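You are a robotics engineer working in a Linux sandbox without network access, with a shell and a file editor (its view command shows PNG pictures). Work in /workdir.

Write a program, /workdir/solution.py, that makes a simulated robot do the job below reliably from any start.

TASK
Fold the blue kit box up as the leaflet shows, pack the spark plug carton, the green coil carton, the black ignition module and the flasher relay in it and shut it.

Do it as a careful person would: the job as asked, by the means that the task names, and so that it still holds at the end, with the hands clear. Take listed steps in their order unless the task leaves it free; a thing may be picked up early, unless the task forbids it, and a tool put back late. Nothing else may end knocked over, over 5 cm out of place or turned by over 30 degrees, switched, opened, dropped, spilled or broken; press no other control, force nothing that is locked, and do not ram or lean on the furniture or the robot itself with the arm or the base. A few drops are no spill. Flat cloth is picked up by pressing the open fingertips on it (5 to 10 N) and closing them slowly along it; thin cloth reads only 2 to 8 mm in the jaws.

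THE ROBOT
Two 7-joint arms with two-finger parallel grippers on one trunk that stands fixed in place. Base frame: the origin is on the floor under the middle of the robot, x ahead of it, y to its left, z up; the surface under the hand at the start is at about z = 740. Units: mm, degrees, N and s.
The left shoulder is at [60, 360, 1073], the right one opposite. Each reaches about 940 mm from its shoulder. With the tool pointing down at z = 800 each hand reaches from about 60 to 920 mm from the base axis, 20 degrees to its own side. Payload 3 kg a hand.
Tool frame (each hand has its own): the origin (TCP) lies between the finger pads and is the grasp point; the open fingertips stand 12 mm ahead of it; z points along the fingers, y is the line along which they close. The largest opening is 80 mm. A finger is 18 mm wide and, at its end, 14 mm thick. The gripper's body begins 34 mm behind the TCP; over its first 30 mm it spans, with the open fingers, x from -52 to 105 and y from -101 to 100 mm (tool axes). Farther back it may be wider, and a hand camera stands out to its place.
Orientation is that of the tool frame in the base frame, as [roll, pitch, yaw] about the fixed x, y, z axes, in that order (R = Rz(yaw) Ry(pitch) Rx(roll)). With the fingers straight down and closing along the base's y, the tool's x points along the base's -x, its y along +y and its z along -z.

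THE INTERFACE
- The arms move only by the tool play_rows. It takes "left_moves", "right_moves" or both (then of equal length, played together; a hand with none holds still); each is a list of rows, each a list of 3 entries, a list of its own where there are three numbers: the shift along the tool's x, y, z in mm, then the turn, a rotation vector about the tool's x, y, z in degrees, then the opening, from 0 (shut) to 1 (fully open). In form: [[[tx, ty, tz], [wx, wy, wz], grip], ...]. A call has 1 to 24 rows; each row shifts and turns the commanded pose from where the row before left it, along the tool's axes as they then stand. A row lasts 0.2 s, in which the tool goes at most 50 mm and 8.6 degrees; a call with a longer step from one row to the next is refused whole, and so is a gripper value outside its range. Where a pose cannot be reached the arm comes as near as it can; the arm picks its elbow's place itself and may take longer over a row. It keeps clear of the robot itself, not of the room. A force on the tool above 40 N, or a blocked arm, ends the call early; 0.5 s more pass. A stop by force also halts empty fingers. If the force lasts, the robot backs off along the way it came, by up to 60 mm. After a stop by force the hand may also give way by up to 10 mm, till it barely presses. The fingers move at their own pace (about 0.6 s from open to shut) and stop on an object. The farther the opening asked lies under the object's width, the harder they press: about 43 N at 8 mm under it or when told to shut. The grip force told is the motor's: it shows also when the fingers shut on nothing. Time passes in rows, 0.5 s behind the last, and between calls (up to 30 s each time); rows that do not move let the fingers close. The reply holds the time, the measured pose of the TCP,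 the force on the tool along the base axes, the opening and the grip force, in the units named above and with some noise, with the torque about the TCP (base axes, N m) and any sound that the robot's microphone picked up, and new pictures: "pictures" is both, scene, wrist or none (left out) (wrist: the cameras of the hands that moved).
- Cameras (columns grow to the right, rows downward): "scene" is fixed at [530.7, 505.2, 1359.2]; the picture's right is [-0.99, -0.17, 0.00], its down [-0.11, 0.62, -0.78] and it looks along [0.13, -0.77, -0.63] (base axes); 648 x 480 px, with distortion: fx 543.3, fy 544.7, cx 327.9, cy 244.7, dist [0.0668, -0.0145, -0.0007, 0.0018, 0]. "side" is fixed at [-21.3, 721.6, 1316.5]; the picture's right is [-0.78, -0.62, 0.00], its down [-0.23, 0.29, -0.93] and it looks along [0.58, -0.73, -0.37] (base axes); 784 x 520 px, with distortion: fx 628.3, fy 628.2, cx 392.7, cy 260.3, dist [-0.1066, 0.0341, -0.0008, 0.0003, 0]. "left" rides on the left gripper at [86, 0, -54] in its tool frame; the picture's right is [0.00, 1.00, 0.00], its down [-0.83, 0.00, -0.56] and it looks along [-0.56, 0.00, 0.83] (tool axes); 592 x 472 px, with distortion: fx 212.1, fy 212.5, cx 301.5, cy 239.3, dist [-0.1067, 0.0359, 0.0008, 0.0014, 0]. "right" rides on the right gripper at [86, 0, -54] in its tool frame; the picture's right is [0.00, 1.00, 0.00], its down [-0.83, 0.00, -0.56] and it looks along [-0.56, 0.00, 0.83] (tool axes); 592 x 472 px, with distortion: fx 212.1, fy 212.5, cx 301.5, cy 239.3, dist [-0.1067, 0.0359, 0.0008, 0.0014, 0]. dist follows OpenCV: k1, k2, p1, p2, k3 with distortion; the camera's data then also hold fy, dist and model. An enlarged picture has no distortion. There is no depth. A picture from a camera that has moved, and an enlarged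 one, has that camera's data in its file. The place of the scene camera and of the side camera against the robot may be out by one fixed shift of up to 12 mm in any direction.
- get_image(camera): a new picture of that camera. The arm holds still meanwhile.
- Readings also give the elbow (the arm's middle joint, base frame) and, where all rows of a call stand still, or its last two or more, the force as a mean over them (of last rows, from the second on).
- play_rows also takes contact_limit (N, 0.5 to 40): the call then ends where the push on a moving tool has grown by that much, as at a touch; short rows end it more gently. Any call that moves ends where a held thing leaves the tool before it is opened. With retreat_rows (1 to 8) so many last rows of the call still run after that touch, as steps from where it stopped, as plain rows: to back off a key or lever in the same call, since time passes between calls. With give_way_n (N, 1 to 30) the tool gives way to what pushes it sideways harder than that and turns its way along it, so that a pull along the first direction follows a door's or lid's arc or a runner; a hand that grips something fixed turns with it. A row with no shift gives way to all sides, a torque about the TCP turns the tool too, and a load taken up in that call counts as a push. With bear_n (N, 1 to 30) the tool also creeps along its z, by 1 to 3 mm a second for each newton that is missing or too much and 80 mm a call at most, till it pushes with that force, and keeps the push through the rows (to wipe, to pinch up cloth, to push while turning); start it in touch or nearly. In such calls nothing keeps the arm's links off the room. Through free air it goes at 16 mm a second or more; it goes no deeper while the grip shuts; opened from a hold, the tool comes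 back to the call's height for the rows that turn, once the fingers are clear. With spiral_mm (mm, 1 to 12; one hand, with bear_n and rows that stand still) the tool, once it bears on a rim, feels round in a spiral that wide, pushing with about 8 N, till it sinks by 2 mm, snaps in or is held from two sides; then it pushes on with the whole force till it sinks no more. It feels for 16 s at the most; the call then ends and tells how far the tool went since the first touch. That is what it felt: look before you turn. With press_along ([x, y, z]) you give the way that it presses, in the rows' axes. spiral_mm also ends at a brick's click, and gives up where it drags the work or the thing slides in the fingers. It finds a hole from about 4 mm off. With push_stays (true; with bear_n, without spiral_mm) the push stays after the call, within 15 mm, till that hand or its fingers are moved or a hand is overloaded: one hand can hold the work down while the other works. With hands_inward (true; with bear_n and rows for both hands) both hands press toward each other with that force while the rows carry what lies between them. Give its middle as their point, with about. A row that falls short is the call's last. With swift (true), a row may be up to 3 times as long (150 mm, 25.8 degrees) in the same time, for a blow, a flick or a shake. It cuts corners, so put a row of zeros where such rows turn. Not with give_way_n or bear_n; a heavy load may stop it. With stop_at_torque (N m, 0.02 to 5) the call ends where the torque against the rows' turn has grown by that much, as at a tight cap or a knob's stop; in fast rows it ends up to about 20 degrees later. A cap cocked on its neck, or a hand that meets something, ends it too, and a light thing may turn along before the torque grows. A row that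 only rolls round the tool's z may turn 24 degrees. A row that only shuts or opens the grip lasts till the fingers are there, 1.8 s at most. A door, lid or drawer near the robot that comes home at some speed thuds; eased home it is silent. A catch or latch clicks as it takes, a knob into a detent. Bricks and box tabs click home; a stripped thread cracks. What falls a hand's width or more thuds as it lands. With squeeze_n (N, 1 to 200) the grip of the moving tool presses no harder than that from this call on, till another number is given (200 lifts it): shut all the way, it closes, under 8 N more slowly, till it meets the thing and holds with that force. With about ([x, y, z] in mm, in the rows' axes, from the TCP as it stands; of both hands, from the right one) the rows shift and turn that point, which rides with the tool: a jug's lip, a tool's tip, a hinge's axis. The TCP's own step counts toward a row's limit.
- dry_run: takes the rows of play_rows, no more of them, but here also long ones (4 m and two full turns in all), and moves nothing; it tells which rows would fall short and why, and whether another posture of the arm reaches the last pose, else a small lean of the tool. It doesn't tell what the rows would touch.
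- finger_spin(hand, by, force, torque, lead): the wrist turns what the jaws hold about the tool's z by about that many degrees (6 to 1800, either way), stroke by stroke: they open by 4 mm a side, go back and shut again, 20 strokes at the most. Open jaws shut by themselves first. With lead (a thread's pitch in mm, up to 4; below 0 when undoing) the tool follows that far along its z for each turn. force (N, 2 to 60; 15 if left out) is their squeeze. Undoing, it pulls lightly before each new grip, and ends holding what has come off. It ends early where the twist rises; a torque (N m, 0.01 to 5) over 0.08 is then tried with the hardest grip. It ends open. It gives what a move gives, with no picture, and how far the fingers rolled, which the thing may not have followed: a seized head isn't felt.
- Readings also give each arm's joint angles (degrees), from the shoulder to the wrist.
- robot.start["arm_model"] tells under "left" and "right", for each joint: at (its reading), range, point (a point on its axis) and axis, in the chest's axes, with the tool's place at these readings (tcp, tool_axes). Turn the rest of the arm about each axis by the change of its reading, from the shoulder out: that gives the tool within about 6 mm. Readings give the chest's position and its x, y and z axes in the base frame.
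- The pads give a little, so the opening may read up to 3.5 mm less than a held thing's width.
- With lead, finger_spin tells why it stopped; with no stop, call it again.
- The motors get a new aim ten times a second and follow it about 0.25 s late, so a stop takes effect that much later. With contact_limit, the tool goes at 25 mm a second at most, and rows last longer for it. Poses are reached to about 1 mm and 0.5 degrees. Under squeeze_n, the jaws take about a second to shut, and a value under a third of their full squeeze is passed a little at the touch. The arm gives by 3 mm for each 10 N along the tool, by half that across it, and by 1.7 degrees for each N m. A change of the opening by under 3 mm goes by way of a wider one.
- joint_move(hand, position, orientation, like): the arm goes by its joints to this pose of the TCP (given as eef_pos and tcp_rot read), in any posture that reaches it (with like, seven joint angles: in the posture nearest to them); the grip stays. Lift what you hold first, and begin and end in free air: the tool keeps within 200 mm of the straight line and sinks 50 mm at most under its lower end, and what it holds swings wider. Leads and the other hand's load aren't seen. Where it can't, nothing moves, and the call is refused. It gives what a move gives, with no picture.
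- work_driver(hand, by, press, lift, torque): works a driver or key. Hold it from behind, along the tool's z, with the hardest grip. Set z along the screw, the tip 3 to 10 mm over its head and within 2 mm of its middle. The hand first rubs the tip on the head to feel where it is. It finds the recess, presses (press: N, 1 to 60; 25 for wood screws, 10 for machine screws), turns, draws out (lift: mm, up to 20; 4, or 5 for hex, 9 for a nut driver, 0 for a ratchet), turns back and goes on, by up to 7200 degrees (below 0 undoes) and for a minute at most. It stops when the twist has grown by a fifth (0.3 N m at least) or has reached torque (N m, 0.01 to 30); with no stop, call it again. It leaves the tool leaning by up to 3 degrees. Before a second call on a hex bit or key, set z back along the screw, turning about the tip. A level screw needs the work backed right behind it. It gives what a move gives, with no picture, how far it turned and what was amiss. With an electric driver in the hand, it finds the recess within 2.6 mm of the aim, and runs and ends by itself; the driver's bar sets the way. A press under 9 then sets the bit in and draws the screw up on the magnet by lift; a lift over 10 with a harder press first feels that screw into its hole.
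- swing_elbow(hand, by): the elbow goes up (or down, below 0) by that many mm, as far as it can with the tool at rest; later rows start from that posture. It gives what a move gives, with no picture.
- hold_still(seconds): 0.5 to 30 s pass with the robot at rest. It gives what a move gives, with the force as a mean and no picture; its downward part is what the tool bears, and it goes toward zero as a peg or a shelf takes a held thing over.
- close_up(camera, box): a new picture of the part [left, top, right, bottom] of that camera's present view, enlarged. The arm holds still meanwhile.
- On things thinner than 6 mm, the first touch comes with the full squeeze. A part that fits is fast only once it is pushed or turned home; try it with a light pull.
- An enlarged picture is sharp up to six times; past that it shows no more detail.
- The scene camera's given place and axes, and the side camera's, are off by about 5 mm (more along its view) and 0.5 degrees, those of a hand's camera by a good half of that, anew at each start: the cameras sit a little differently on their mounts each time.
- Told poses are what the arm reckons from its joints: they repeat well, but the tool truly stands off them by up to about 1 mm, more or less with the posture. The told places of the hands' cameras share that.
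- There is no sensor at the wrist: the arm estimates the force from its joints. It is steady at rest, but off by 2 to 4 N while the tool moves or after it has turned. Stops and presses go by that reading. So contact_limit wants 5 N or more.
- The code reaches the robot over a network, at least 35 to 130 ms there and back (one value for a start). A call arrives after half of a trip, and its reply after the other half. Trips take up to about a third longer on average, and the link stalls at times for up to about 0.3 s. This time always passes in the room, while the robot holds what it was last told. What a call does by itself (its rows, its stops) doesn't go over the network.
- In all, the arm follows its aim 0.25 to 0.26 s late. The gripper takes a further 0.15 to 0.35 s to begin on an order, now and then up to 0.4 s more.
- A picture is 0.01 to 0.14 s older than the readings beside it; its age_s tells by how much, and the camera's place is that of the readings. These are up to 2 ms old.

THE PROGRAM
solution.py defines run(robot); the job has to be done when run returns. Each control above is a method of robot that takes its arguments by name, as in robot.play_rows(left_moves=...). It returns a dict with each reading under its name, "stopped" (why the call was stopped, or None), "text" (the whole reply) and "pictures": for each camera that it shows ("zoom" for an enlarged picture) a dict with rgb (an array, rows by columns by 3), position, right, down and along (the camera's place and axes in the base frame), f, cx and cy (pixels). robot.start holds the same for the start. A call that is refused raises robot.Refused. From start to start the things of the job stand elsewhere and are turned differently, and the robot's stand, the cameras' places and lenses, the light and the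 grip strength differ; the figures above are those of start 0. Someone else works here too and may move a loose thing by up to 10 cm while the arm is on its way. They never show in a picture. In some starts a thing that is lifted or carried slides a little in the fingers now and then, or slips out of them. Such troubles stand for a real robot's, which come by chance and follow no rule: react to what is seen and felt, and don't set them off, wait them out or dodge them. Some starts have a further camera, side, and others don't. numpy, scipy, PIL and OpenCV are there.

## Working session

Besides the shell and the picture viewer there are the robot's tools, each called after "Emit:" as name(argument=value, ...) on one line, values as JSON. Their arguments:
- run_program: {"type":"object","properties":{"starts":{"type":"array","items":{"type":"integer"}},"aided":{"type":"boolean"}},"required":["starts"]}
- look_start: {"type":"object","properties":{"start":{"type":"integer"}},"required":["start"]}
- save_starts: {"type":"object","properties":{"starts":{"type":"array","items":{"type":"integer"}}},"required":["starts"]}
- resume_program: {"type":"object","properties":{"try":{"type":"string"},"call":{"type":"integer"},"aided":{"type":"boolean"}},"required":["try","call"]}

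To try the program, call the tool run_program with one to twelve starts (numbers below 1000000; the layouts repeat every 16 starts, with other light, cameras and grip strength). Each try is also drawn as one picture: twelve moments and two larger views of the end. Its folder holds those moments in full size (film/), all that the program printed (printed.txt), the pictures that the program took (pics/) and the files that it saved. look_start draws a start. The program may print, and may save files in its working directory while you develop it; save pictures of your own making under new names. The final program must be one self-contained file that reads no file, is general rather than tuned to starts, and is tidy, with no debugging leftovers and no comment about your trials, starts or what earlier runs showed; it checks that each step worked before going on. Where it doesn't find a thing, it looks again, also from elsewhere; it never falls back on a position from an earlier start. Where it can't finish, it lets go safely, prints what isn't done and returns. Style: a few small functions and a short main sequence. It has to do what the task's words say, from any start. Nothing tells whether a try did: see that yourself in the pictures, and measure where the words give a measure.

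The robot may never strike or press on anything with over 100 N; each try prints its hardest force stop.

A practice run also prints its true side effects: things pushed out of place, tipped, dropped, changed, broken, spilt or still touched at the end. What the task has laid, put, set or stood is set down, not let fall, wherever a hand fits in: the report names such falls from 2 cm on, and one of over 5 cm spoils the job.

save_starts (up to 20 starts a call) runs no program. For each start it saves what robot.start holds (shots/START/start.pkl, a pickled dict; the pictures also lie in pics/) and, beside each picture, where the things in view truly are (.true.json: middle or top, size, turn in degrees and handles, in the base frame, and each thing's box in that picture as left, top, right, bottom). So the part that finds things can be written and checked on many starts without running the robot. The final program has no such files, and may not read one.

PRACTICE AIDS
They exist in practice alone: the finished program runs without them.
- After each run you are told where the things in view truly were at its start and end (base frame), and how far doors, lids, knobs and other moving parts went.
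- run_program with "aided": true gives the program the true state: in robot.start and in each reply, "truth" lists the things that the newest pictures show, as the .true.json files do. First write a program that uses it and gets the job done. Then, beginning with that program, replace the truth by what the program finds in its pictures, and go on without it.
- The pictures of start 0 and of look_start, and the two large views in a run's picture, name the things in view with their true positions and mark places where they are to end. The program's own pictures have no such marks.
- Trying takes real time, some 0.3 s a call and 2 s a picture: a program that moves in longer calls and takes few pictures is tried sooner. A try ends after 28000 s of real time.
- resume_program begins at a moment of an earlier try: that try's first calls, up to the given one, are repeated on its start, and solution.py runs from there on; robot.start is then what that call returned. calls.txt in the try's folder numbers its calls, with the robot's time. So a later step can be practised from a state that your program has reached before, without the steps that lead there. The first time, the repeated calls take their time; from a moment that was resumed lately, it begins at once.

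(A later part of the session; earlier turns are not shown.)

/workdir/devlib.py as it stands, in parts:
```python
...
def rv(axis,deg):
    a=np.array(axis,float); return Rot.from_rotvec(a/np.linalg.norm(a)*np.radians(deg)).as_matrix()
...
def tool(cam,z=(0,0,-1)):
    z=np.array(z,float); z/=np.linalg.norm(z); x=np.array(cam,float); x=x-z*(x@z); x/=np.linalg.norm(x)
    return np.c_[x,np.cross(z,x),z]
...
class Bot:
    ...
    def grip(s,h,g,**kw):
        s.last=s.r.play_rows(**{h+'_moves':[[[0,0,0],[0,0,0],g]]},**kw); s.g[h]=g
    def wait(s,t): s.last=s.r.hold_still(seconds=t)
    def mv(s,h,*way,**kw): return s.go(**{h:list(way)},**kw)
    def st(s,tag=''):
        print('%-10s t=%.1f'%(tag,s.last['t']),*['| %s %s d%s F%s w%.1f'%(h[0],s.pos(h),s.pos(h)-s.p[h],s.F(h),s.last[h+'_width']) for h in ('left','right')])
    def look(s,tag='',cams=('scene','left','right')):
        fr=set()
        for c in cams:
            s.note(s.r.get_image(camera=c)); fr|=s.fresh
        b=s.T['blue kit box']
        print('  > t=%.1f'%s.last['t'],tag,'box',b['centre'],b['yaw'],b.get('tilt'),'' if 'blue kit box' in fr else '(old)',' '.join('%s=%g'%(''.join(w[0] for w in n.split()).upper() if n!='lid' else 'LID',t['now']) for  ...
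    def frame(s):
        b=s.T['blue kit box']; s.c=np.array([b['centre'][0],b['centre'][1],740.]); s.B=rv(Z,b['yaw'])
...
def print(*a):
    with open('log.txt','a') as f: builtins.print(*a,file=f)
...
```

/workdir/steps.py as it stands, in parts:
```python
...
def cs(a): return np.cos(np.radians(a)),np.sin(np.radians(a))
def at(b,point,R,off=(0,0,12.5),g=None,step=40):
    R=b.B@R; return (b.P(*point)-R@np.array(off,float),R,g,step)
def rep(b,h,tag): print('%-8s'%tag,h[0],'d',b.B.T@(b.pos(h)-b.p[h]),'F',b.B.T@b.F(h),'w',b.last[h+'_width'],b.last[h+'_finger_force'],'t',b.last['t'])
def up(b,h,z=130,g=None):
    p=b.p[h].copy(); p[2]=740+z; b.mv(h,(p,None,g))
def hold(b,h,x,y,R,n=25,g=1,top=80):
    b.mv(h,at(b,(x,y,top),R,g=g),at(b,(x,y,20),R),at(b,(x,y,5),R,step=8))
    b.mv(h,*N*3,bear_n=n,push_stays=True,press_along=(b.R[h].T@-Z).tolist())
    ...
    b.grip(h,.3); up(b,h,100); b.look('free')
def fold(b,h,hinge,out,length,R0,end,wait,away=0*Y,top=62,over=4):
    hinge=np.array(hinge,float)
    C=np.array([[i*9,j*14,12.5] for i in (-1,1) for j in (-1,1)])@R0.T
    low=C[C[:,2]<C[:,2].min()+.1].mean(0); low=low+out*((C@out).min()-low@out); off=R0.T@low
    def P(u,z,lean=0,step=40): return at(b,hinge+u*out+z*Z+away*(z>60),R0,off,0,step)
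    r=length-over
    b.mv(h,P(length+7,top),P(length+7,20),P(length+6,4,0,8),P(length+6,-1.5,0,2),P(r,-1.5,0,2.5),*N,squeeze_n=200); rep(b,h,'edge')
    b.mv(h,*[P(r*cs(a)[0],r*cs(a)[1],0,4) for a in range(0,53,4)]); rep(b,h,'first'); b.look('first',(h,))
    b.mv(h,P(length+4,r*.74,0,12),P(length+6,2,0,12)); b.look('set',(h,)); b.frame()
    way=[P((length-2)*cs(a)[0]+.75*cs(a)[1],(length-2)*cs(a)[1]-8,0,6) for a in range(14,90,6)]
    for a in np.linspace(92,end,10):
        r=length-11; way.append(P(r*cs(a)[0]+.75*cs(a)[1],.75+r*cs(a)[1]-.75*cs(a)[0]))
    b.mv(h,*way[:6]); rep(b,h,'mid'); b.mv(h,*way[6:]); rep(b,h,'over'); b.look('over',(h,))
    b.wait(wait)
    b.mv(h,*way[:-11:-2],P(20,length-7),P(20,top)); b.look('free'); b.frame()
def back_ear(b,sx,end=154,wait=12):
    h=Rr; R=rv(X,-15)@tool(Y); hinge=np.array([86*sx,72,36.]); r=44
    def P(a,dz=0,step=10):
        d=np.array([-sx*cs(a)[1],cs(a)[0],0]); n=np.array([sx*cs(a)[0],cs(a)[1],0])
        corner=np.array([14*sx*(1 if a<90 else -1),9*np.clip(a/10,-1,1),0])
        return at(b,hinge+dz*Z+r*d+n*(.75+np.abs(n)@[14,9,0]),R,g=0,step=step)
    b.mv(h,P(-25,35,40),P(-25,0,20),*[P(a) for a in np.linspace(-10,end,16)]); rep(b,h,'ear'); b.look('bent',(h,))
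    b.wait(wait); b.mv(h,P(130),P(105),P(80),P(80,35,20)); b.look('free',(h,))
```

Emit:
resume_program(try="034_start8", call=192, aided=true)

```text
start 8: the program ran to its end; ended at 383 s after 54 calls; force stops 0; side effects: none; picture: runs/035_start8/film.png
truly, at the start (base frame, mm): blue kit box middle [692.0, -93.0, 741.0], turned 177.0 degrees; spark plug carton middle [876.0, -511.0, 752.0], turned -179.0 degrees; blue kit box inside top [692.0, -94.0, 742.0], turned 177.0 degrees; green coil carton middle [658.0, -501.0, 762.0], turned -29.0 degrees; black ignition module middle [590.0, 140.0, 751.0], turned 46.0 degrees; flasher relay middle [751.0, 150.0, 760.0], turned 35.0 degrees; blue kit box right front ear middle [586.0, 14.0, 741.0], turned to -0.0 degrees (shut 90.0, open 0.0); blue kit box right side middle [581.0, -87.0, 741.0], turned to -0.0 degrees (shut 90.0, open 0.0); blue kit box wall top middle [699.0, 36.0, 741.0], turned to -0.0 degrees (shut 90.0, open 0.0); blue kit box inner wall middle [700.0, 64.0, 741.0], turned to -0.0 degrees (shut 90.0, open 0.0); blue kit box front wall middle [697.0, 8.0, 741.0], turned to -0.0 degrees (shut 90.0, open 0.0); blue kit box right lid wing middle [580.0, -289.0, 741.0], turned to 0.0 degrees (shut 90.0, open 0.0); blue kit box right back ear middle [576.0, -187.0, 741.0], turned to 0.0 degrees (shut 90.0, open 0.0); blue kit box lid flap middle [678.0, -383.0, 741.0], turned to 0.0 degrees (shut 90.0, open 0.0); blue kit box lid middle [683.0, -290.0, 741.0], turned to 0.0 degrees (shut 90.0, open 0.0); blue kit box back wall middle [687.0, -193.0, 741.0], turned to -0.0 degrees (shut 90.0, open 0.0)
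truly, at the end (base frame, mm): blue kit box middle [602.0, -109.0, 741.0], turned 179.0 degrees; spark plug carton middle [876.0, -511.0, 752.0], turned -179.0 degrees; blue kit box inside top [602.0, -110.0, 742.0], turned 179.0 degrees; green coil carton middle [658.0, -501.0, 762.0], turned -29.0 degrees; black ignition module middle [690.0, 201.0, 751.0], turned 0.0 degrees; flasher relay middle [751.0, 150.0, 760.0], turned 35.0 degrees; blue kit box lid flap middle [597.0, -400.0, 741.0], turned to 0.2 degrees (shut 90.0, open 0.0); blue kit box back wall middle [600.0, -210.0, 741.0], turned to -0.0 degrees (shut 90.0, open 0.0); blue kit box right back ear middle [542.0, -180.0, 767.0], turned to 91.7 degrees (shut 90.0, open 0.0); blue kit box left back ear middle [659.0, -182.0, 767.0], turned to 90.1 degrees (shut 90.0, open 0.0); blue kit box lid middle [599.0, -307.0, 741.0], turned to 0.0 degrees (shut 90.0, open 0.0); blue kit box left lid wing middle [680.0, -312.0, 761.0], turned to 92.9 degrees (shut 90.0, open 0.0); blue kit box right lid wing middle [517.0, -309.0, 761.0], turned to 92.4 degrees (shut 90.0, open 0.0); blue kit box right side middle [516.0, -108.0, 767.0], turned to 89.2 degrees (shut 90.0, open 0.0); blue kit box left side middle [688.0, -111.0, 767.0], turned to 89.2 degrees (shut 90.0, open 0.0); blue kit box wall top middle [603.0, -37.0, 793.0], turned to 89.0 degrees (shut 90.0, open 0.0)
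truly, parts that move: blue kit box right front ear turns from 90 (shut) to 0 (open) degrees: -0 at the start, -0 to 90.3 on the way, 89.6 at the end; blue kit box right side turns from 90 (shut) to 0 (open) degrees: -0 at the start, -0 to 89.2 on the way, 89.2 at the end; blue kit box wall top turns from 90 (shut) to 0 (open) degrees: -0 at the start, -0 to 89 on the way, 89 at the end; blue kit box inner wall turns from 90 (shut) to 0 (open) degrees: -0 at the start, -0 to 90.3 on the way, 90.2 at the end; blue kit box front wall turns from 90 (shut) to 0 (open) degrees: -0 at the start, -0 to 90.5 on the way, 89.5 at the end; blue kit box right lid wing turns from 90 (shut) to 0 (open) degrees: 0 at the start, -0.1 to 154.7 on the way, 92.4 at the end; blue kit box right back ear turns from 90 (shut) to 0 (open) degrees: 0 at the start, 0 to 153.7 on the way, 91.7 at the end; blue kit box lid flap turns from 90 (shut) to 0 (open) degrees: 0 at the start, 0 to 0.9 on the way, 0.2 at the end
```

```bash
cd /workdir && ./lg; sed -n '218,250p' runs/035_start8/calls.txt; ./lp 9 3 0.8
```

```text
/workdir/runs/035_start8
  > t=281.4  box [599.0, -110.0, 741.0] 179.0 0  FW=90.4 IW=90.2 LBE=90.2 LFE=90 LS=89.2 RBE=91.8 RFE=90 RS=89.2 WT=89
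  > t=287.8  box [600.0, -111.0, 741.0] 179.0 0  FW=89.5 IW=90.2 LBE=90.2 LS=89.2 RBE=91.8 RS=89.2
edge     r d [ 1.2 -0.4 -0.8] F [6.7 0.  1.7] w 0.0 28.2 t 291.3
first    r d [ 1.3  0.6 -0.5] F [ 6.9  2.2 -0.1] w 0.0 27.6 t 294.6
  > t=294.6 first box [601.0, -112.0, 741.0] 180.0 0  IW=90.2 LBE=90.2 LS=89.2 LID=1.5 RBE=91.8 RLW=44.4 RS=89.2
  > t=296.2 set box [601.0, -112.0, 741.0] 180.0 0  IW=90.2 LBE=90.2 LS=89.2 RBE=91.8 RLW=18.2 RS=89.2
mid      r d [ 0.9 -0.9 -0.8] F [ 7.1 -0.7 -0.2] w 0.0 28.1 t 298.5
over     r d [ 0.3 -0.3 -0.1] F [ 4.8 -0.2  3.3] w 0.0 28.0 t 302.5
  > t=302.5 over box [601.0, -112.0, 741.0] 180.0 0  IW=90.2 LBE=90.2 LS=89.2 RBE=91.8 RLW=154.5 RS=89.2
  > t=317.2 free box [601.0, -112.0, 741.0] 180.0 0  IW=90.2 LBE=90.2 LS=89.2 RBE=91.8 RLW=92.5 RS=89.2
edge     r d [-1.7 -0.2  1.5] F [-1.4 -0.1  5.1] w 0.0 27.5 t 321.9
first    r d [-1.8  1.7 -0.7] F [-1.6  3.   1. ] w 0.0 27.5 t 325.2
  > t=325.2 first box [602.0, -113.0, 741.0] 179.0 0  IW=90.2 LBE=90.2 LLW=45.5 LS=89.2 RBE=91.8 RLW=92.5 RS=89.2
  > t=326.9 set box [602.0, -113.0, 741.0] 179.0 0  IW=90.2 LBE=90.2 LLW=19 LS=89.2 RBE=91.8 RLW=92.5 RS=89.2
mid      r d [ 0.7 -1.5 -1.2] F [ 0.8 -2.2 -0.3] w 0.0 28.3 t 329.0
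over     r d [ 0.6 -0.6  0.1] F [1.9 0.8 2.1] w 0.0 27.9 t 333.0
  > t=333.0 over box [602.0, -113.0, 741.0] 179.0 0  IW=90.2 LBE=90.2 LLW=155.1 LS=89.2 RBE=91.8 RLW=92.5 RS=89.2
  > t=347.5 free box [602.0, -113.0, 741.0] 179.0 0  IW=90.2 LBE=90.2 LLW=93 LS=89.2 RBE=91.8 RLW=92.5 RS=89.2
edge     r d [0.5 2.8 1.8] F [2.2 6.5 4.7] w 0.0 27.6 t 352.4
first    r d [-0.4 10.6  1.9] F [ 2.2 24.3  4.4] w 0.0 27.8 t 356.0
  > t=356.0 first box [603.0, -108.0, 741.0] 179.0 0  FW=89.5 LBE=90.2 LLW=92.9 LS=89.2 LID=10.7 RBE=91.8 RLW=92.4 RS=89.2
  > t=357.6 set box [603.0, -109.0, 741.0] 179.0 0  FW=89.5 LBE=90.2 LLW=92.9 LS=89.2 LF=0.9 RBE=91.8 RLW=92.4 RS=89.2
mid      r d [ 0.8 -0.7  0. ] F [ 3.3 -0.2  0.5] w 0.0 28.2 t 359.8
over     r d [-0.3 -0.3  0.1] F [2.9 0.3 0. ] w 0.0 28.0 t 363.8
  > t=363.8 over box [603.0, -109.0, 741.0] 179.0 0  FW=89.5 LBE=90.2 LLW=92.9 LS=89.2 RBE=91.7 RLW=92.4 RS=89.2
  > t=381.3 free box [603.0, -110.0, 741.0] 179.0 0  FW=89.5 LBE=90.1 LLW=92.9 LS=89.2 RBE=91.7 RLW=92.4 RS=89.2
  > t=382.6  box [602.0, -109.0, 741.0] 179.0 0  LBE=90.1 LLW=92.9 LS=89.2 RBE=91.7 RLW=92.4 RS=89.2 WT=89
218 325.3 s get_image
219 326.9 s play_rows
220 326.9 s get_image
221 329.0 s play_rows
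222 333.0 s play_rows
223 333.0 s get_image
224 345.6 s hold_still
225 347.5 s play_rows
226 347.6 s get_image
227 347.6 s get_image
228 347.7 s get_image
229 348.8 s play_rows
230 352.4 s play_rows
231 356.0 s play_rows
232 356.0 s get_image
233 357.6 s play_rows
234 357.6 s get_image
235 359.8 s play_rows
236 363.8 s play_rows
237 363.8 s get_image
238 379.3 s hold_still
239 381.3 s play_rows
240 381.4 s get_image
241 381.4 s get_image
242 381.5 s get_image
243 382.6 s play_rows
244 382.7 s get_image
245 382.7 s get_image
246 382.8 s get_image
```

View /workdir/pics/a.png

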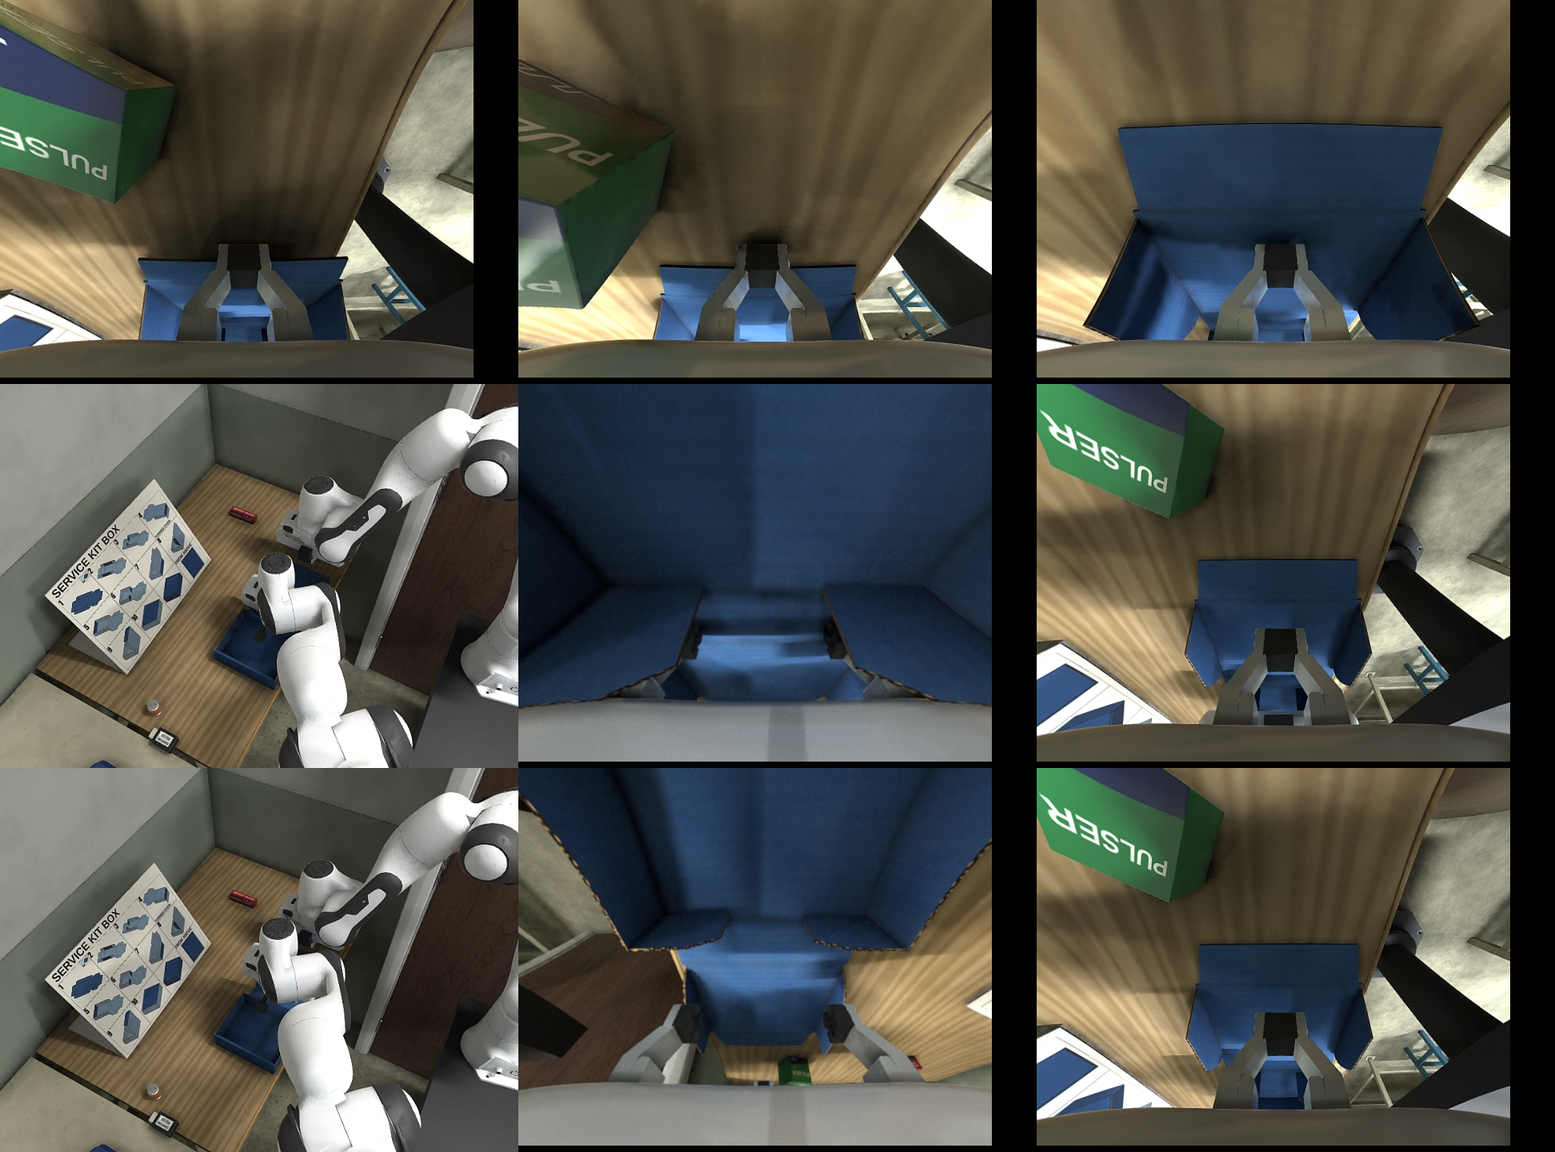

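```bash
cd /workdir && python3 - <<'E'
s=open('steps.py').read()
i=s.index('def fold('); j=s.index('def back_ear(')
s=s[:i]+'''def corner(R0,out):
    C=np.array([[i*9,j*14,12.5] for i in (-1,1) for j in (-1,1)])@R0.T
    C=C[C@out<(C@out).min()+.1]
    return R0.T@C[C[:,2]<C[:,2].min()+.1].mean(0)
def fold(b,h,hinge,out,length,R0,R1,end,wait,away=0*Y,top=62,over=4):
    hinge=np.array(hinge,float)
    def P(u,z,lean=0,step=40): return at(b,hinge+u*out+z*Z+away*(z>60),R0,corner(R0,out),0,step)
    r=length-over
    b.mv(h,P(length+7,top),P(length+7,20),P(length+6,4,0,8),P(length+6,-1.5,0,2),P(r,-1.5,0,2.5),*N,squeeze_n=200); rep(b,h,'edge')
    b.mv(h,*[P(r*cs(a)[0],r*cs(a)[1],0,4) for a in range(0,53,4)]); rep(b,h,'first'); b.look('first',(h,))
    w=P(length+4,r*.74,0,12); R0=R1; b.mv(h,w,P(length+6,6,0,12)); b.look('set',(h,)); b.frame()
    way=[P((length-2)*cs(a)[0]+.75*cs(a)[1],max(5,(length-2)*cs(a)[1]-8),0,6) for a in range(14,90,6)]
    for a in np.linspace(92,end,10):
        r=length-11; way.append(P(r*cs(a)[0]+.75*cs(a)[1],.75+r*cs(a)[1]-.75*cs(a)[0]))
    b.mv(h,*way[:6]); rep(b,h,'mid'); b.mv(h,*way[6:]); rep(b,h,'over'); b.look('over',(h,))
    b.wait(wait)
    b.mv(h,*way[:-11:-2],P(20,length-7),P(20,top)); b.look('free'); b.frame()
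'''+s[j:]
open('steps.py','w').write(s)
E
cat > exp.py <<'E'
def main(b):
    b.look(); b.frame()
    R=rv(X,-15)@tool(Y)
    b.mv(Rr,at(b,(135,250,70),R))
    up(b,L,90); hold(b,L,0,150,rv(X,15)@tool(-Y)); b.look(); b.frame()
    fold(b,Rr,(83,243,0),X,45,R,R,155,12)
    fold(b,Rr,(-83,243,0),-X,45,R,R,155,12)
    b.mv(Rr,at(b,(-50,320,70),tool(Y)))
    fold(b,Rr,(0,269,0),Y,45,tool(Y),rv(X,-8)@tool(Y),170,15)
    up(b,L,100); b.look()
E
./mk
```

```text
(no output)
```

Emit:
resume_program(try="034_start8", call=192, aided=true)

```text
start 8: the program ran to its end; ended at 385 s after 54 calls; force stops 0; side effects: none; picture: runs/036_start8/film.png
truly, at the start (base frame, mm): blue kit box middle [692.0, -93.0, 741.0], turned 177.0 degrees; spark plug carton middle [876.0, -511.0, 752.0], turned -179.0 degrees; blue kit box inside top [692.0, -94.0, 742.0], turned 177.0 degrees; green coil carton middle [658.0, -501.0, 762.0], turned -29.0 degrees; black ignition module middle [590.0, 140.0, 751.0], turned 46.0 degrees; flasher relay middle [751.0, 150.0, 760.0], turned 35.0 degrees; blue kit box right front ear middle [586.0, 14.0, 741.0], turned to -0.0 degrees (shut 90.0, open 0.0); blue kit box right side middle [581.0, -87.0, 741.0], turned to -0.0 degrees (shut 90.0, open 0.0); blue kit box wall top middle [699.0, 36.0, 741.0], turned to -0.0 degrees (shut 90.0, open 0.0); blue kit box inner wall middle [700.0, 64.0, 741.0], turned to -0.0 degrees (shut 90.0, open 0.0); blue kit box front wall middle [697.0, 8.0, 741.0], turned to -0.0 degrees (shut 90.0, open 0.0); blue kit box right lid wing middle [580.0, -289.0, 741.0], turned to 0.0 degrees (shut 90.0, open 0.0); blue kit box right back ear middle [576.0, -187.0, 741.0], turned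 to 0.0 degrees (shut 90.0, open 0.0); blue kit box lid flap middle [678.0, -383.0, 741.0], turned to 0.0 degrees (shut 90.0, open 0.0); blue kit box lid middle [683.0, -290.0, 741.0], turned to 0.0 degrees (shut 90.0, open 0.0); blue kit box back wall middle [687.0, -193.0, 741.0], turned to -0.0 degrees (shut 90.0, open 0.0)
truly, at the end (base frame, mm): blue kit box middle [602.0, -111.0, 741.0], turned 179.0 degrees; spark plug carton middle [876.0, -511.0, 752.0], turned -179.0 degrees; blue kit box inside top [602.0, -112.0, 742.0], turned 179.0 degrees; green coil carton middle [658.0, -501.0, 762.0], turned -29.0 degrees; black ignition module middle [690.0, 201.0, 751.0], turned 0.0 degrees; flasher relay middle [751.0, 150.0, 760.0], turned 35.0 degrees; blue kit box lid flap middle [596.0, -375.0, 763.0], turned to 102.0 degrees (shut 90.0, open 0.0); blue kit box back wall middle [600.0, -212.0, 741.0], turned to -0.0 degrees (shut 90.0, open 0.0); blue kit box lid middle [598.0, -309.0, 741.0], turned to 0.0 degrees (shut 90.0, open 0.0); blue kit box right back ear middle [542.0, -181.0, 767.0], turned to 91.7 degrees (shut 90.0, open 0.0); blue kit box left back ear middle [659.0, -184.0, 767.0], turned to 90.1 degrees (shut 90.0, open 0.0); blue kit box right lid wing middle [516.0, -311.0, 761.0], turned to 91.2 degrees (shut 90.0, open 0.0); blue kit box left lid wing middle [679.0, -314.0, 761.0], turned to 93.3 degrees (shut 90.0, open 0.0); blue kit box right side middle [515.0, -109.0, 767.0], turned to 89.2 degrees (shut 90.0, open 0.0); blue kit box left side middle [688.0, -113.0, 767.0], turned to 89.2 degrees (shut 90.0, open 0.0); blue kit box wall top middle [603.0, -39.0, 793.0], turned to 89.0 degrees (shut 90.0, open 0.0)
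truly, parts that move: blue kit box right front ear turns from 90 (shut) to 0 (open) degrees: -0 at the start, -0 to 90 on the way, 89.6 at the end; blue kit box right side turns from 90 (shut) to 0 (open) degrees: -0 at the start, -0 to 89.2 on the way, 89.2 at the end; blue kit box wall top turns from 90 (shut) to 0 (open) degrees: -0 at the start, -0 to 89 on the way, 89 at the end; blue kit box inner wall turns from 90 (shut) to 0 (open) degrees: -0 at the start, -0 to 90.2 on the way, 90.2 at the end; blue kit box front wall turns from 90 (shut) to 0 (open) degrees: -0 at the start, -0 to 90.4 on the way, 89.5 at the end; blue kit box right lid wing turns from 90 (shut) to 0 (open) degrees: 0 at the start, 0 to 152.6 on the way, 91.2 at the end; blue kit box right back ear turns from 90 (shut) to 0 (open) degrees: 0 at the start, 0 to 91.8 on the way, 91.7 at the end; blue kit box lid flap turns from 90 (shut) to 0 (open) degrees: 0 at the start, 0 to 170.5 on the way, 102 at the end
```

```bash
cd /workdir && ./lg; tail -4 $(ls -d runs/*|tail -1)/calls.txt
```

```text
/workdir/runs/036_start8
  > t=281.4  box [599.0, -110.0, 741.0] 179.0 0  FW=90.4 IW=90.2 LBE=90.2 LFE=90 LS=89.2 RBE=91.8 RFE=90 RS=89.2 WT=89
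  > t=288.5  box [600.0, -110.0, 741.0] 179.0 0  FW=89.5 IW=90.2 LBE=90.2 LS=89.2 RBE=91.8 RS=89.2
edge     r d [ 1.3 -1.1 -0.5] F [ 6.3 -1.6  1.8] w 0.0 28.3 t 292.0
first    r d [ 0.3 -0.9  0.2] F [ 7.8 -0.5  0.2] w 0.0 28.3 t 295.4
  > t=295.4 first box [601.0, -111.0, 741.0] 179.0 0  IW=90.2 LBE=90.2 LS=89.2 RBE=91.8 RLW=50.5 RS=89.2
  > t=297.8 set box [601.0, -111.0, 741.0] 179.0 0  IW=90.2 LBE=90.2 LS=89.2 RBE=91.8 RLW=21.4 RS=89.2
mid      r d [ 0.8 -0.6 -0.4] F [ 6.2 -2.4  0.5] w 0.0 27.3 t 299.8
over     r d [ 0.1 -0.4  0.3] F [ 4.6 -0.1  3.6] w 0.0 28.3 t 303.7
  > t=303.7 over box [601.0, -111.0, 741.0] 179.0 0  IW=90.2 LBE=90.2 LS=89.2 RBE=91.8 RLW=152.6 RS=89.2
  > t=318.2 free box [601.0, -111.0, 741.0] 179.0 0  FW=89.5 IW=90.2 LBE=90.2 LS=89.2 RBE=91.8 RLW=91.2 RS=89.2
edge     r d [-3.1 -0.5  1.5] F [-7.4 -1.1  3.5] w 0.0 28.2 t 323.0
first    r d [-2.   0.6  1.7] F [-1.5  0.6  3. ] w 0.0 27.6 t 326.3
  > t=326.3 first box [601.0, -112.0, 741.0] 179.0 0  IW=90.2 LBE=90.2 LLW=50.3 LS=89.2 RBE=91.8 RLW=91.2 RS=89.2
  > t=327.9 set box [601.0, -112.0, 741.0] 179.0 0  IW=90.2 LBE=90.2 LLW=21.4 LS=89.2 RBE=91.8 RLW=91.2 RS=89.2
mid      r d [ 0.3 -0.4 -0.8] F [ 2.1 -1.5 -0.3] w 0.0 27.7 t 329.9
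over     r d [ 0.7 -0.1 -0.8] F [ 0.9 -1.4  3.7] w 0.0 28.5 t 333.9
  > t=333.9 over box [602.0, -112.0, 741.0] 179.0 0  IW=90.2 LBE=90.2 LLW=156.2 LS=89.2 RBE=91.8 RLW=91.2 RS=89.2
  > t=348.6 free box [602.0, -112.0, 741.0] 179.0 0  FW=89.5 IW=90.2 LBE=90.2 LLW=93.3 LS=89.2 RBE=91.8 RLW=91.2 RS=89.2
edge     r d [-0.6  3.1  1.5] F [4.8 6.7 6.2] w 0.0 27.7 t 354.2
first    r d [-0.2  3.4  2.4] F [6.1 9.1 7.5] w 0.0 27.9 t 357.6
  > t=357.6 first box [602.0, -112.0, 741.0] 179.0 0  FW=89.5 LBE=90.2 LLW=93.3 LS=89.2 LF=49.9 RBE=91.8 RLW=91.2 RS=89.2
  > t=359.9 set box [602.0, -112.0, 741.0] 179.0 0  IW=90.2 LBE=90.2 LLW=93.3 LS=89.2 LF=20.7 RBE=91.8 RLW=91.2 RS=89.2
mid      r d [1.1 1.  0.2] F [2.6 2.3 1.4] w 0.0 28.3 t 362.0
over     r d [ 0.6 -0.2 -0. ] F [2.7 0.2 3.3] w 0.0 28.5 t 365.9
  > t=365.9 over box [602.0, -112.0, 741.0] 179.0 0  IW=90.2 LBE=90.2 LLW=93.3 LS=89.2 LF=170.4 RBE=91.7 RLW=91.2 RS=89.2
  > t=383.5 free box [602.0, -112.0, 741.0] 179.0 0  FW=89.5 IW=90.2 LBE=90.1 LLW=93.3 LS=89.2 LF=102 RBE=91.7 RLW=91.2 RS=89.2
  > t=384.8  box [602.0, -111.0, 741.0] 179.0 0  LBE=90.1 LLW=93.3 LS=89.2 LF=102 RBE=91.7 RLW=91.2 RS=89.2 WT=89
243 384.8 s play_rows
244 384.8 s get_image
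245 384.9 s get_image
246 384.9 s get_image
```

```bash
cd /workdir
cat >> steps.py <<'E'
def carry(b,h,p,R,q,Q,w,top=835,sq=30):
    g=min(1,(w+24)/80); hi=lambda v:np.r_[v[:2],top]
    b.mv(h,(hi(b.p[h]),),(hi(p),R,g),(p+[0,0,25],),(p,None,None,10)); b.grip(h,0,squeeze_n=sq); b.st('grip')
    b.mv(h,(hi(p),None,None,20)); b.wait(1); b.st('lifted')
    b.mv(h,(hi(q),Q),(q+[0,0,20],None,None,20),(q,None,None,6)); b.st('down'); b.grip(h,(w+7)/80); b.mv(h,(hi(q),None,None,20)); b.look('put')
E
cat > exp.py <<'E'
def main(b):
    b.look(); b.frame()
    for n in ('spark plug carton','green coil carton','black ignition module','flasher relay'): print(b.T.get(n))
    def it(n,z): t=b.T[n]; return np.r_[t['centre'][:2],740.+z],t['yaw']
    D=tool(-X)
    p,a=it('spark plug carton',22); R=rv(Z,a+180)@rv(Y,-15)@D
    carry(b,Rr,p,R,np.array([760,-400,762.]),R,24,800)
    p,a=it('spark plug carton',22)
    carry(b,Rr,p,rv(Z,(a+90)%180-90)@D,b.P(0,42,23.5),b.B@tool(X),24)
    b.mv(Rr,([620,-450,850],))
    p,a=it('black ignition module',22)
    carry(b,L,p,rv(Z,a)@D,b.P(5,-16,23.5),b.B@tool(-Y),38)
    p,a=it('flasher relay',22)
    carry(b,L,p,rv(Z,-90)@D,b.P(53,-14,23.5),b.B@tool(X),32)
    b.mv(L,([600,150,850],))
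    p,a=it('green coil carton',34)
    carry(b,Rr,p,rv(Z,a)@D,b.P(-47,-16,35.5),b.B@tool(X),45,850)
    for n in ('spark plug carton','green coil carton','black ignition module','flasher relay'): print(b.T.get(n))
E
./mk
```

```text
(no output)
```

Emit:
resume_program(try="036_start8", call=243, aided=true)

```text
start 8: the program ran to its end; ended at 395 s after 8 calls; force stops 0; side effects: kit plug is still touched; picture: runs/037_start8/film.png
truly, at the start (base frame, mm): blue kit box middle [692.0, -93.0, 741.0], turned 177.0 degrees; spark plug carton middle [876.0, -511.0, 752.0], turned -179.0 degrees; blue kit box inside top [692.0, -94.0, 742.0], turned 177.0 degrees; green coil carton middle [658.0, -501.0, 762.0], turned -29.0 degrees; black ignition module middle [590.0, 140.0, 751.0], turned 46.0 degrees; flasher relay middle [751.0, 150.0, 760.0], turned 35.0 degrees; blue kit box right front ear middle [586.0, 14.0, 741.0], turned to -0.0 degrees (shut 90.0, open 0.0); blue kit box right side middle [581.0, -87.0, 741.0], turned to -0.0 degrees (shut 90.0, open 0.0); blue kit box wall top middle [699.0, 36.0, 741.0], turned to -0.0 degrees (shut 90.0, open 0.0); blue kit box inner wall middle [700.0, 64.0, 741.0], turned to -0.0 degrees (shut 90.0, open 0.0); blue kit box front wall middle [697.0, 8.0, 741.0], turned to -0.0 degrees (shut 90.0, open 0.0); blue kit box right lid wing middle [580.0, -289.0, 741.0], turned to 0.0 degrees (shut 90.0, open 0.0); blue kit box right back ear middle [576.0, -187.0, 741.0], turned to 0.0 degrees (shut 90.0, open 0.0); blue kit box lid flap middle [678.0, -383.0, 741.0], turned to 0.0 degrees (shut 90.0, open 0.0); blue kit box lid middle [683.0, -290.0, 741.0], turned to 0.0 degrees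 (shut 90.0, open 0.0); blue kit box back wall middle [687.0, -193.0, 741.0], turned to -0.0 degrees (shut 90.0, open 0.0)
truly, at the end (base frame, mm): blue kit box middle [602.0, -111.0, 741.0], turned 179.0 degrees; spark plug carton middle [869.0, -503.0, 788.0], turned -180.0 degrees; blue kit box inside top [602.0, -112.0, 742.0], turned 179.0 degrees; green coil carton middle [658.0, -501.0, 762.0], turned -29.0 degrees; black ignition module middle [690.0, 201.0, 751.0], turned 0.0 degrees; flasher relay middle [751.0, 150.0, 760.0], turned 35.0 degrees; blue kit box back wall middle [600.0, -212.0, 741.0], turned to -0.0 degrees (shut 90.0, open 0.0); blue kit box lid middle [598.0, -309.0, 741.0], turned to 0.0 degrees (shut 90.0, open 0.0); blue kit box right back ear middle [542.0, -181.0, 767.0], turned to 91.7 degrees (shut 90.0, open 0.0); blue kit box left back ear middle [659.0, -184.0, 767.0], turned to 90.1 degrees (shut 90.0, open 0.0); blue kit box right lid wing middle [516.0, -311.0, 761.0], turned to 91.2 degrees (shut 90.0, open 0.0); blue kit box left lid wing middle [679.0, -314.0, 761.0], turned to 93.3 degrees (shut 90.0, open 0.0); blue kit box lid flap middle [596.0, -375.0, 763.0], turned to 102.0 degrees (shut 90.0, open 0.0); blue kit box right side middle [515.0, -109.0, 767.0], turned to 89.2 degrees (shut 90.0, open 0.0); blue kit box left side middle [688.0, -113.0, 767.0], turned to 89.2 degrees (shut 90.0, open 0.0); blue kit box wall top middle [603.0, -39.0, 793.0], turned to 89.0 degrees (shut 90.0, open 0.0)
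truly, parts that move: blue kit box right front ear turns from 90 (shut) to 0 (open) degrees: -0 at the start, -0 to 90 on the way, 89.6 at the end; blue kit box right side turns from 90 (shut) to 0 (open) degrees: -0 at the start, -0 to 89.2 on the way, 89.2 at the end; blue kit box wall top turns from 90 (shut) to 0 (open) degrees: -0 at the start, -0 to 89 on the way, 89 at the end; blue kit box inner wall turns from 90 (shut) to 0 (open) degrees: -0 at the start, -0 to 90.2 on the way, 90.2 at the end; blue kit box front wall turns from 90 (shut) to 0 (open) degrees: -0 at the start, -0 to 90.4 on the way, 89.5 at the end; blue kit box right lid wing turns from 90 (shut) to 0 (open) degrees: 0 at the start, 0 to 152.6 on the way, 91.2 at the end; blue kit box right back ear turns from 90 (shut) to 0 (open) degrees: 0 at the start, 0 to 91.8 on the way, 91.7 at the end; blue kit box lid flap turns from 90 (shut) to 0 (open) degrees: 0 at the start, 0 to 170.5 on the way, 102 at the end
```

```bash
cd /workdir && ./lg; tail -4 $(ls -d runs/*|tail -1)/calls.txt; ./lp 3 3 1
```

```text
/workdir/runs/037_start8
  > t=384.8  box [602.0, -111.0, 741.0] 179.0 0  LBE=90.1 LLW=93.3 LS=89.2 LF=102 RBE=91.7 RLW=91.2 RS=89.2 WT=89
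{'name': 'spark plug carton', 'centre': [876.0, -511.0, 752.0], 'size': [88.0, 24.0, 24.0], 'yaw': -179.0, 'tilt': 0, 'foot_top_z': [740.0, 764.0]}
{'name': 'green coil carton', 'centre': [658.0, -501.0, 762.0], 'size': [45.0, 45.0, 45.0], 'yaw': -29.0, 'tilt': 0, 'foot_top_z': [740.0, 785.0]}
{'name': 'black ignition module', 'centre': [690.0, 201.0, 751.0], 'size': [64.0, 38.0, 23.0], 'yaw': 0.0, 'tilt': 0, 'foot_top_z': [740.0, 763.0]}
{'name': 'flasher relay', 'centre': [751.0, 150.0, 760.0], 'size': [32.0, 32.0, 41.0], 'yaw': 35.0, 'tilt': 0, 'foot_top_z': [740.0, 781.0]}
grip       t=390.6 | l [ 595.7 -255.9  822.2] d[ 0.1 -0.2  0.4] F[ 0.1  1.7 -0.7] w79.9 | r [ 875.4 -510.7  762.2] d[-0.6  0.3  0.2] F[ 0.  -1.   0.1] w23.5
lifted     t=393.1 | l [ 595.7 -255.9  822.2] d[ 0.1 -0.2  0.4] F[ 0.1  1.6 -1. ] w79.9 | r [ 875.5 -510.8  800. ] d[-0.5  0.2  0. ] F[ 0.3 -1.8 -0.7] w23.5
   STOP ['right'] stopped in row 2 (right hand): the arm was blocked; the commanded pose
SHORT
248 390.6 s play_rows
249 391.5 s play_rows
250 393.1 s hold_still
251 394.7 s play_rows
```

View /workdir/pics/a.png

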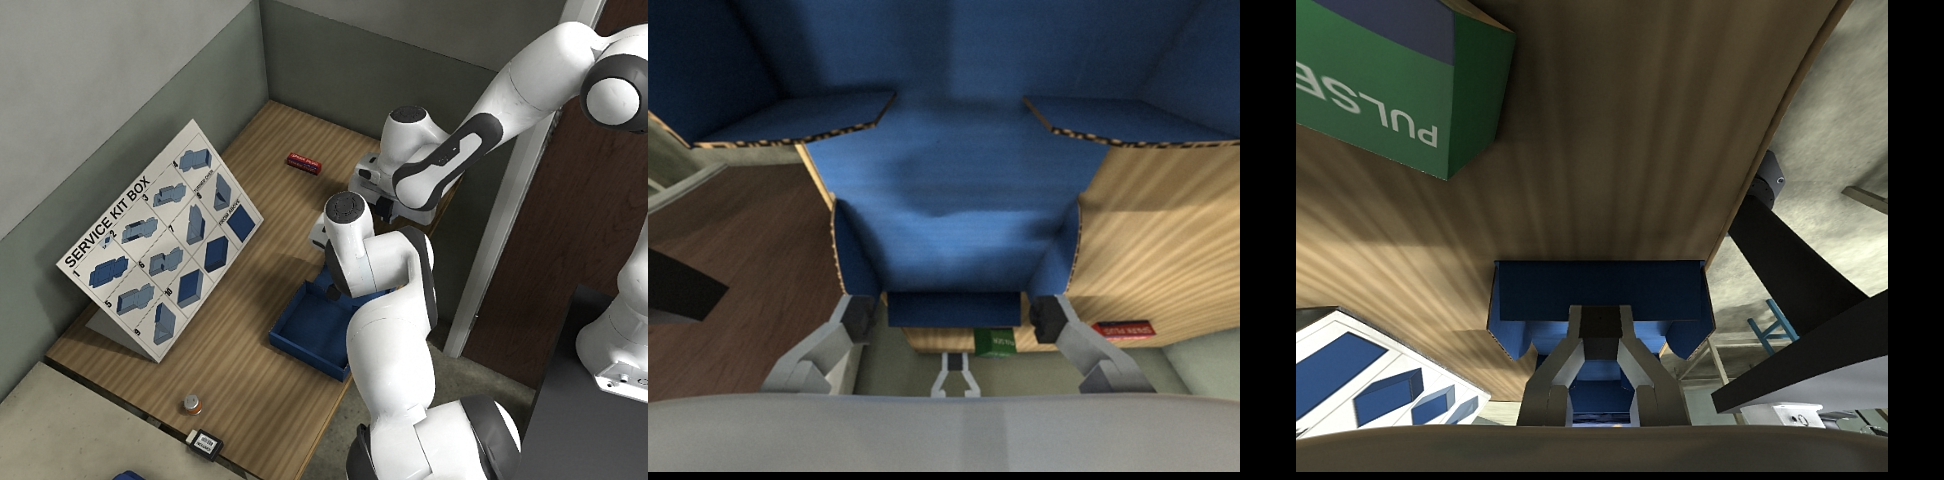

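```bash
cd /workdir && sed -i "s/    D=tool(-X)/    D=tool(-X); b.mv(L,([600,150,850],D))/; s/\[760,-400,762.\]/[760,-480,762.]/" exp.py && ./mk
```

```text
(no output)
```

Emit:
resume_program(try="036_start8", call=243, aided=true)

```text
start 8: the program ran to its end; ended at 462 s after 56 calls; force stops 0; side effects: none; picture: runs/038_start8/film.png
truly, at the start (base frame, mm): blue kit box middle [692.0, -93.0, 741.0], turned 177.0 degrees; spark plug carton middle [876.0, -511.0, 752.0], turned -179.0 degrees; blue kit box inside top [692.0, -94.0, 742.0], turned 177.0 degrees; green coil carton middle [658.0, -501.0, 762.0], turned -29.0 degrees; black ignition module middle [590.0, 140.0, 751.0], turned 46.0 degrees; flasher relay middle [751.0, 150.0, 760.0], turned 35.0 degrees; blue kit box right front ear middle [586.0, 14.0, 741.0], turned to -0.0 degrees (shut 90.0, open 0.0); blue kit box right side middle [581.0, -87.0, 741.0], turned to -0.0 degrees (shut 90.0, open 0.0); blue kit box wall top middle [699.0, 36.0, 741.0], turned to -0.0 degrees (shut 90.0, open 0.0); blue kit box inner wall middle [700.0, 64.0, 741.0], turned to -0.0 degrees (shut 90.0, open 0.0); blue kit box front wall middle [697.0, 8.0, 741.0], turned to -0.0 degrees (shut 90.0, open 0.0); blue kit box right lid wing middle [580.0, -289.0, 741.0], turned to 0.0 degrees (shut 90.0, open 0.0); blue kit box right back ear middle [576.0, -187.0, 741.0], turned to 0.0 degrees (shut 90.0, open 0.0); blue kit box lid flap middle [678.0, -383.0, 741.0], turned to 0.0 degrees (shut 90.0, open 0.0); blue kit box lid middle [683.0, -290.0, 741.0], turned to 0.0 degrees (shut 90.0, open 0.0); blue kit box back wall middle [687.0, -193.0, 741.0], turned to -0.0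 degrees (shut 90.0, open 0.0)
truly, at the end (base frame, mm): blue kit box middle [602.0, -111.0, 741.0], turned 179.0 degrees; spark plug carton middle [602.0, -153.0, 754.0], turned 179.0 degrees; blue kit box inside top [602.0, -112.0, 742.0], turned 179.0 degrees; green coil carton middle [649.0, -96.0, 764.0], turned -1.0 degrees; black ignition module middle [597.0, -95.0, 753.0], turned -91.0 degrees; flasher relay middle [551.0, -96.0, 762.0], turned 124.0 degrees; blue kit box wall top middle [603.0, -39.0, 793.0], turned to 89.0 degrees (shut 90.0, open 0.0); blue kit box left side middle [688.0, -113.0, 767.0], turned to 89.2 degrees (shut 90.0, open 0.0); blue kit box inner wall middle [603.0, -41.0, 767.0], turned to 90.2 degrees (shut 90.0, open 0.0); blue kit box front wall middle [603.0, -36.0, 767.0], turned to 89.5 degrees (shut 90.0, open 0.0); blue kit box left back ear middle [659.0, -184.0, 767.0], turned to 90.1 degrees (shut 90.0, open 0.0); blue kit box right front ear middle [546.0, -38.0, 767.0], turned to 89.6 degrees (shut 90.0, open 0.0); blue kit box right side middle [515.0, -109.0, 767.0], turned to 89.2 degrees (shut 90.0, open 0.0); blue kit box right back ear middle [542.0, -181.0, 767.0], turned to 91.7 degrees (shut 90.0, open 0.0); blue kit box back wall middle [600.0, -212.0, 741.0], turned to 0.0 degrees (shut 90.0, open 0.0); blue kit box left lid wing middle [679.0, -314.0, 761.0], turned to 93.2 degrees (shut 90.0, open 0.0)
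truly, parts that move: blue kit box right front ear turns from 90 (shut) to 0 (open) degrees: -0 at the start, -0 to 89.6 on the way, 89.6 at the end; blue kit box right side turns from 90 (shut) to 0 (open) degrees: -0 at the start, -0 to 89.2 on the way, 89.2 at the end; blue kit box wall top turns from 90 (shut) to 0 (open) degrees: -0 at the start, -0 to 89 on the way, 89 at the end; blue kit box inner wall turns from 90 (shut) to 0 (open) degrees: -0 at the start, -0 to 90.2 on the way, 90.2 at the end; blue kit box front wall turns from 90 (shut) to 0 (open) degrees: -0 at the start, -0 to 89.5 on the way, 89.5 at the end; blue kit box right lid wing turns from 90 (shut) to 0 (open) degrees: 0 at the start, 0 to 91.2 on the way, 91.2 at the end; blue kit box right back ear turns from 90 (shut) to 0 (open) degrees: 0 at the start, 0 to 91.7 on the way, 91.7 at the end; blue kit box lid flap turns from 90 (shut) to 0 (open) degrees: 0 at the start, 0 to 102 on the way, 102 at the end
```

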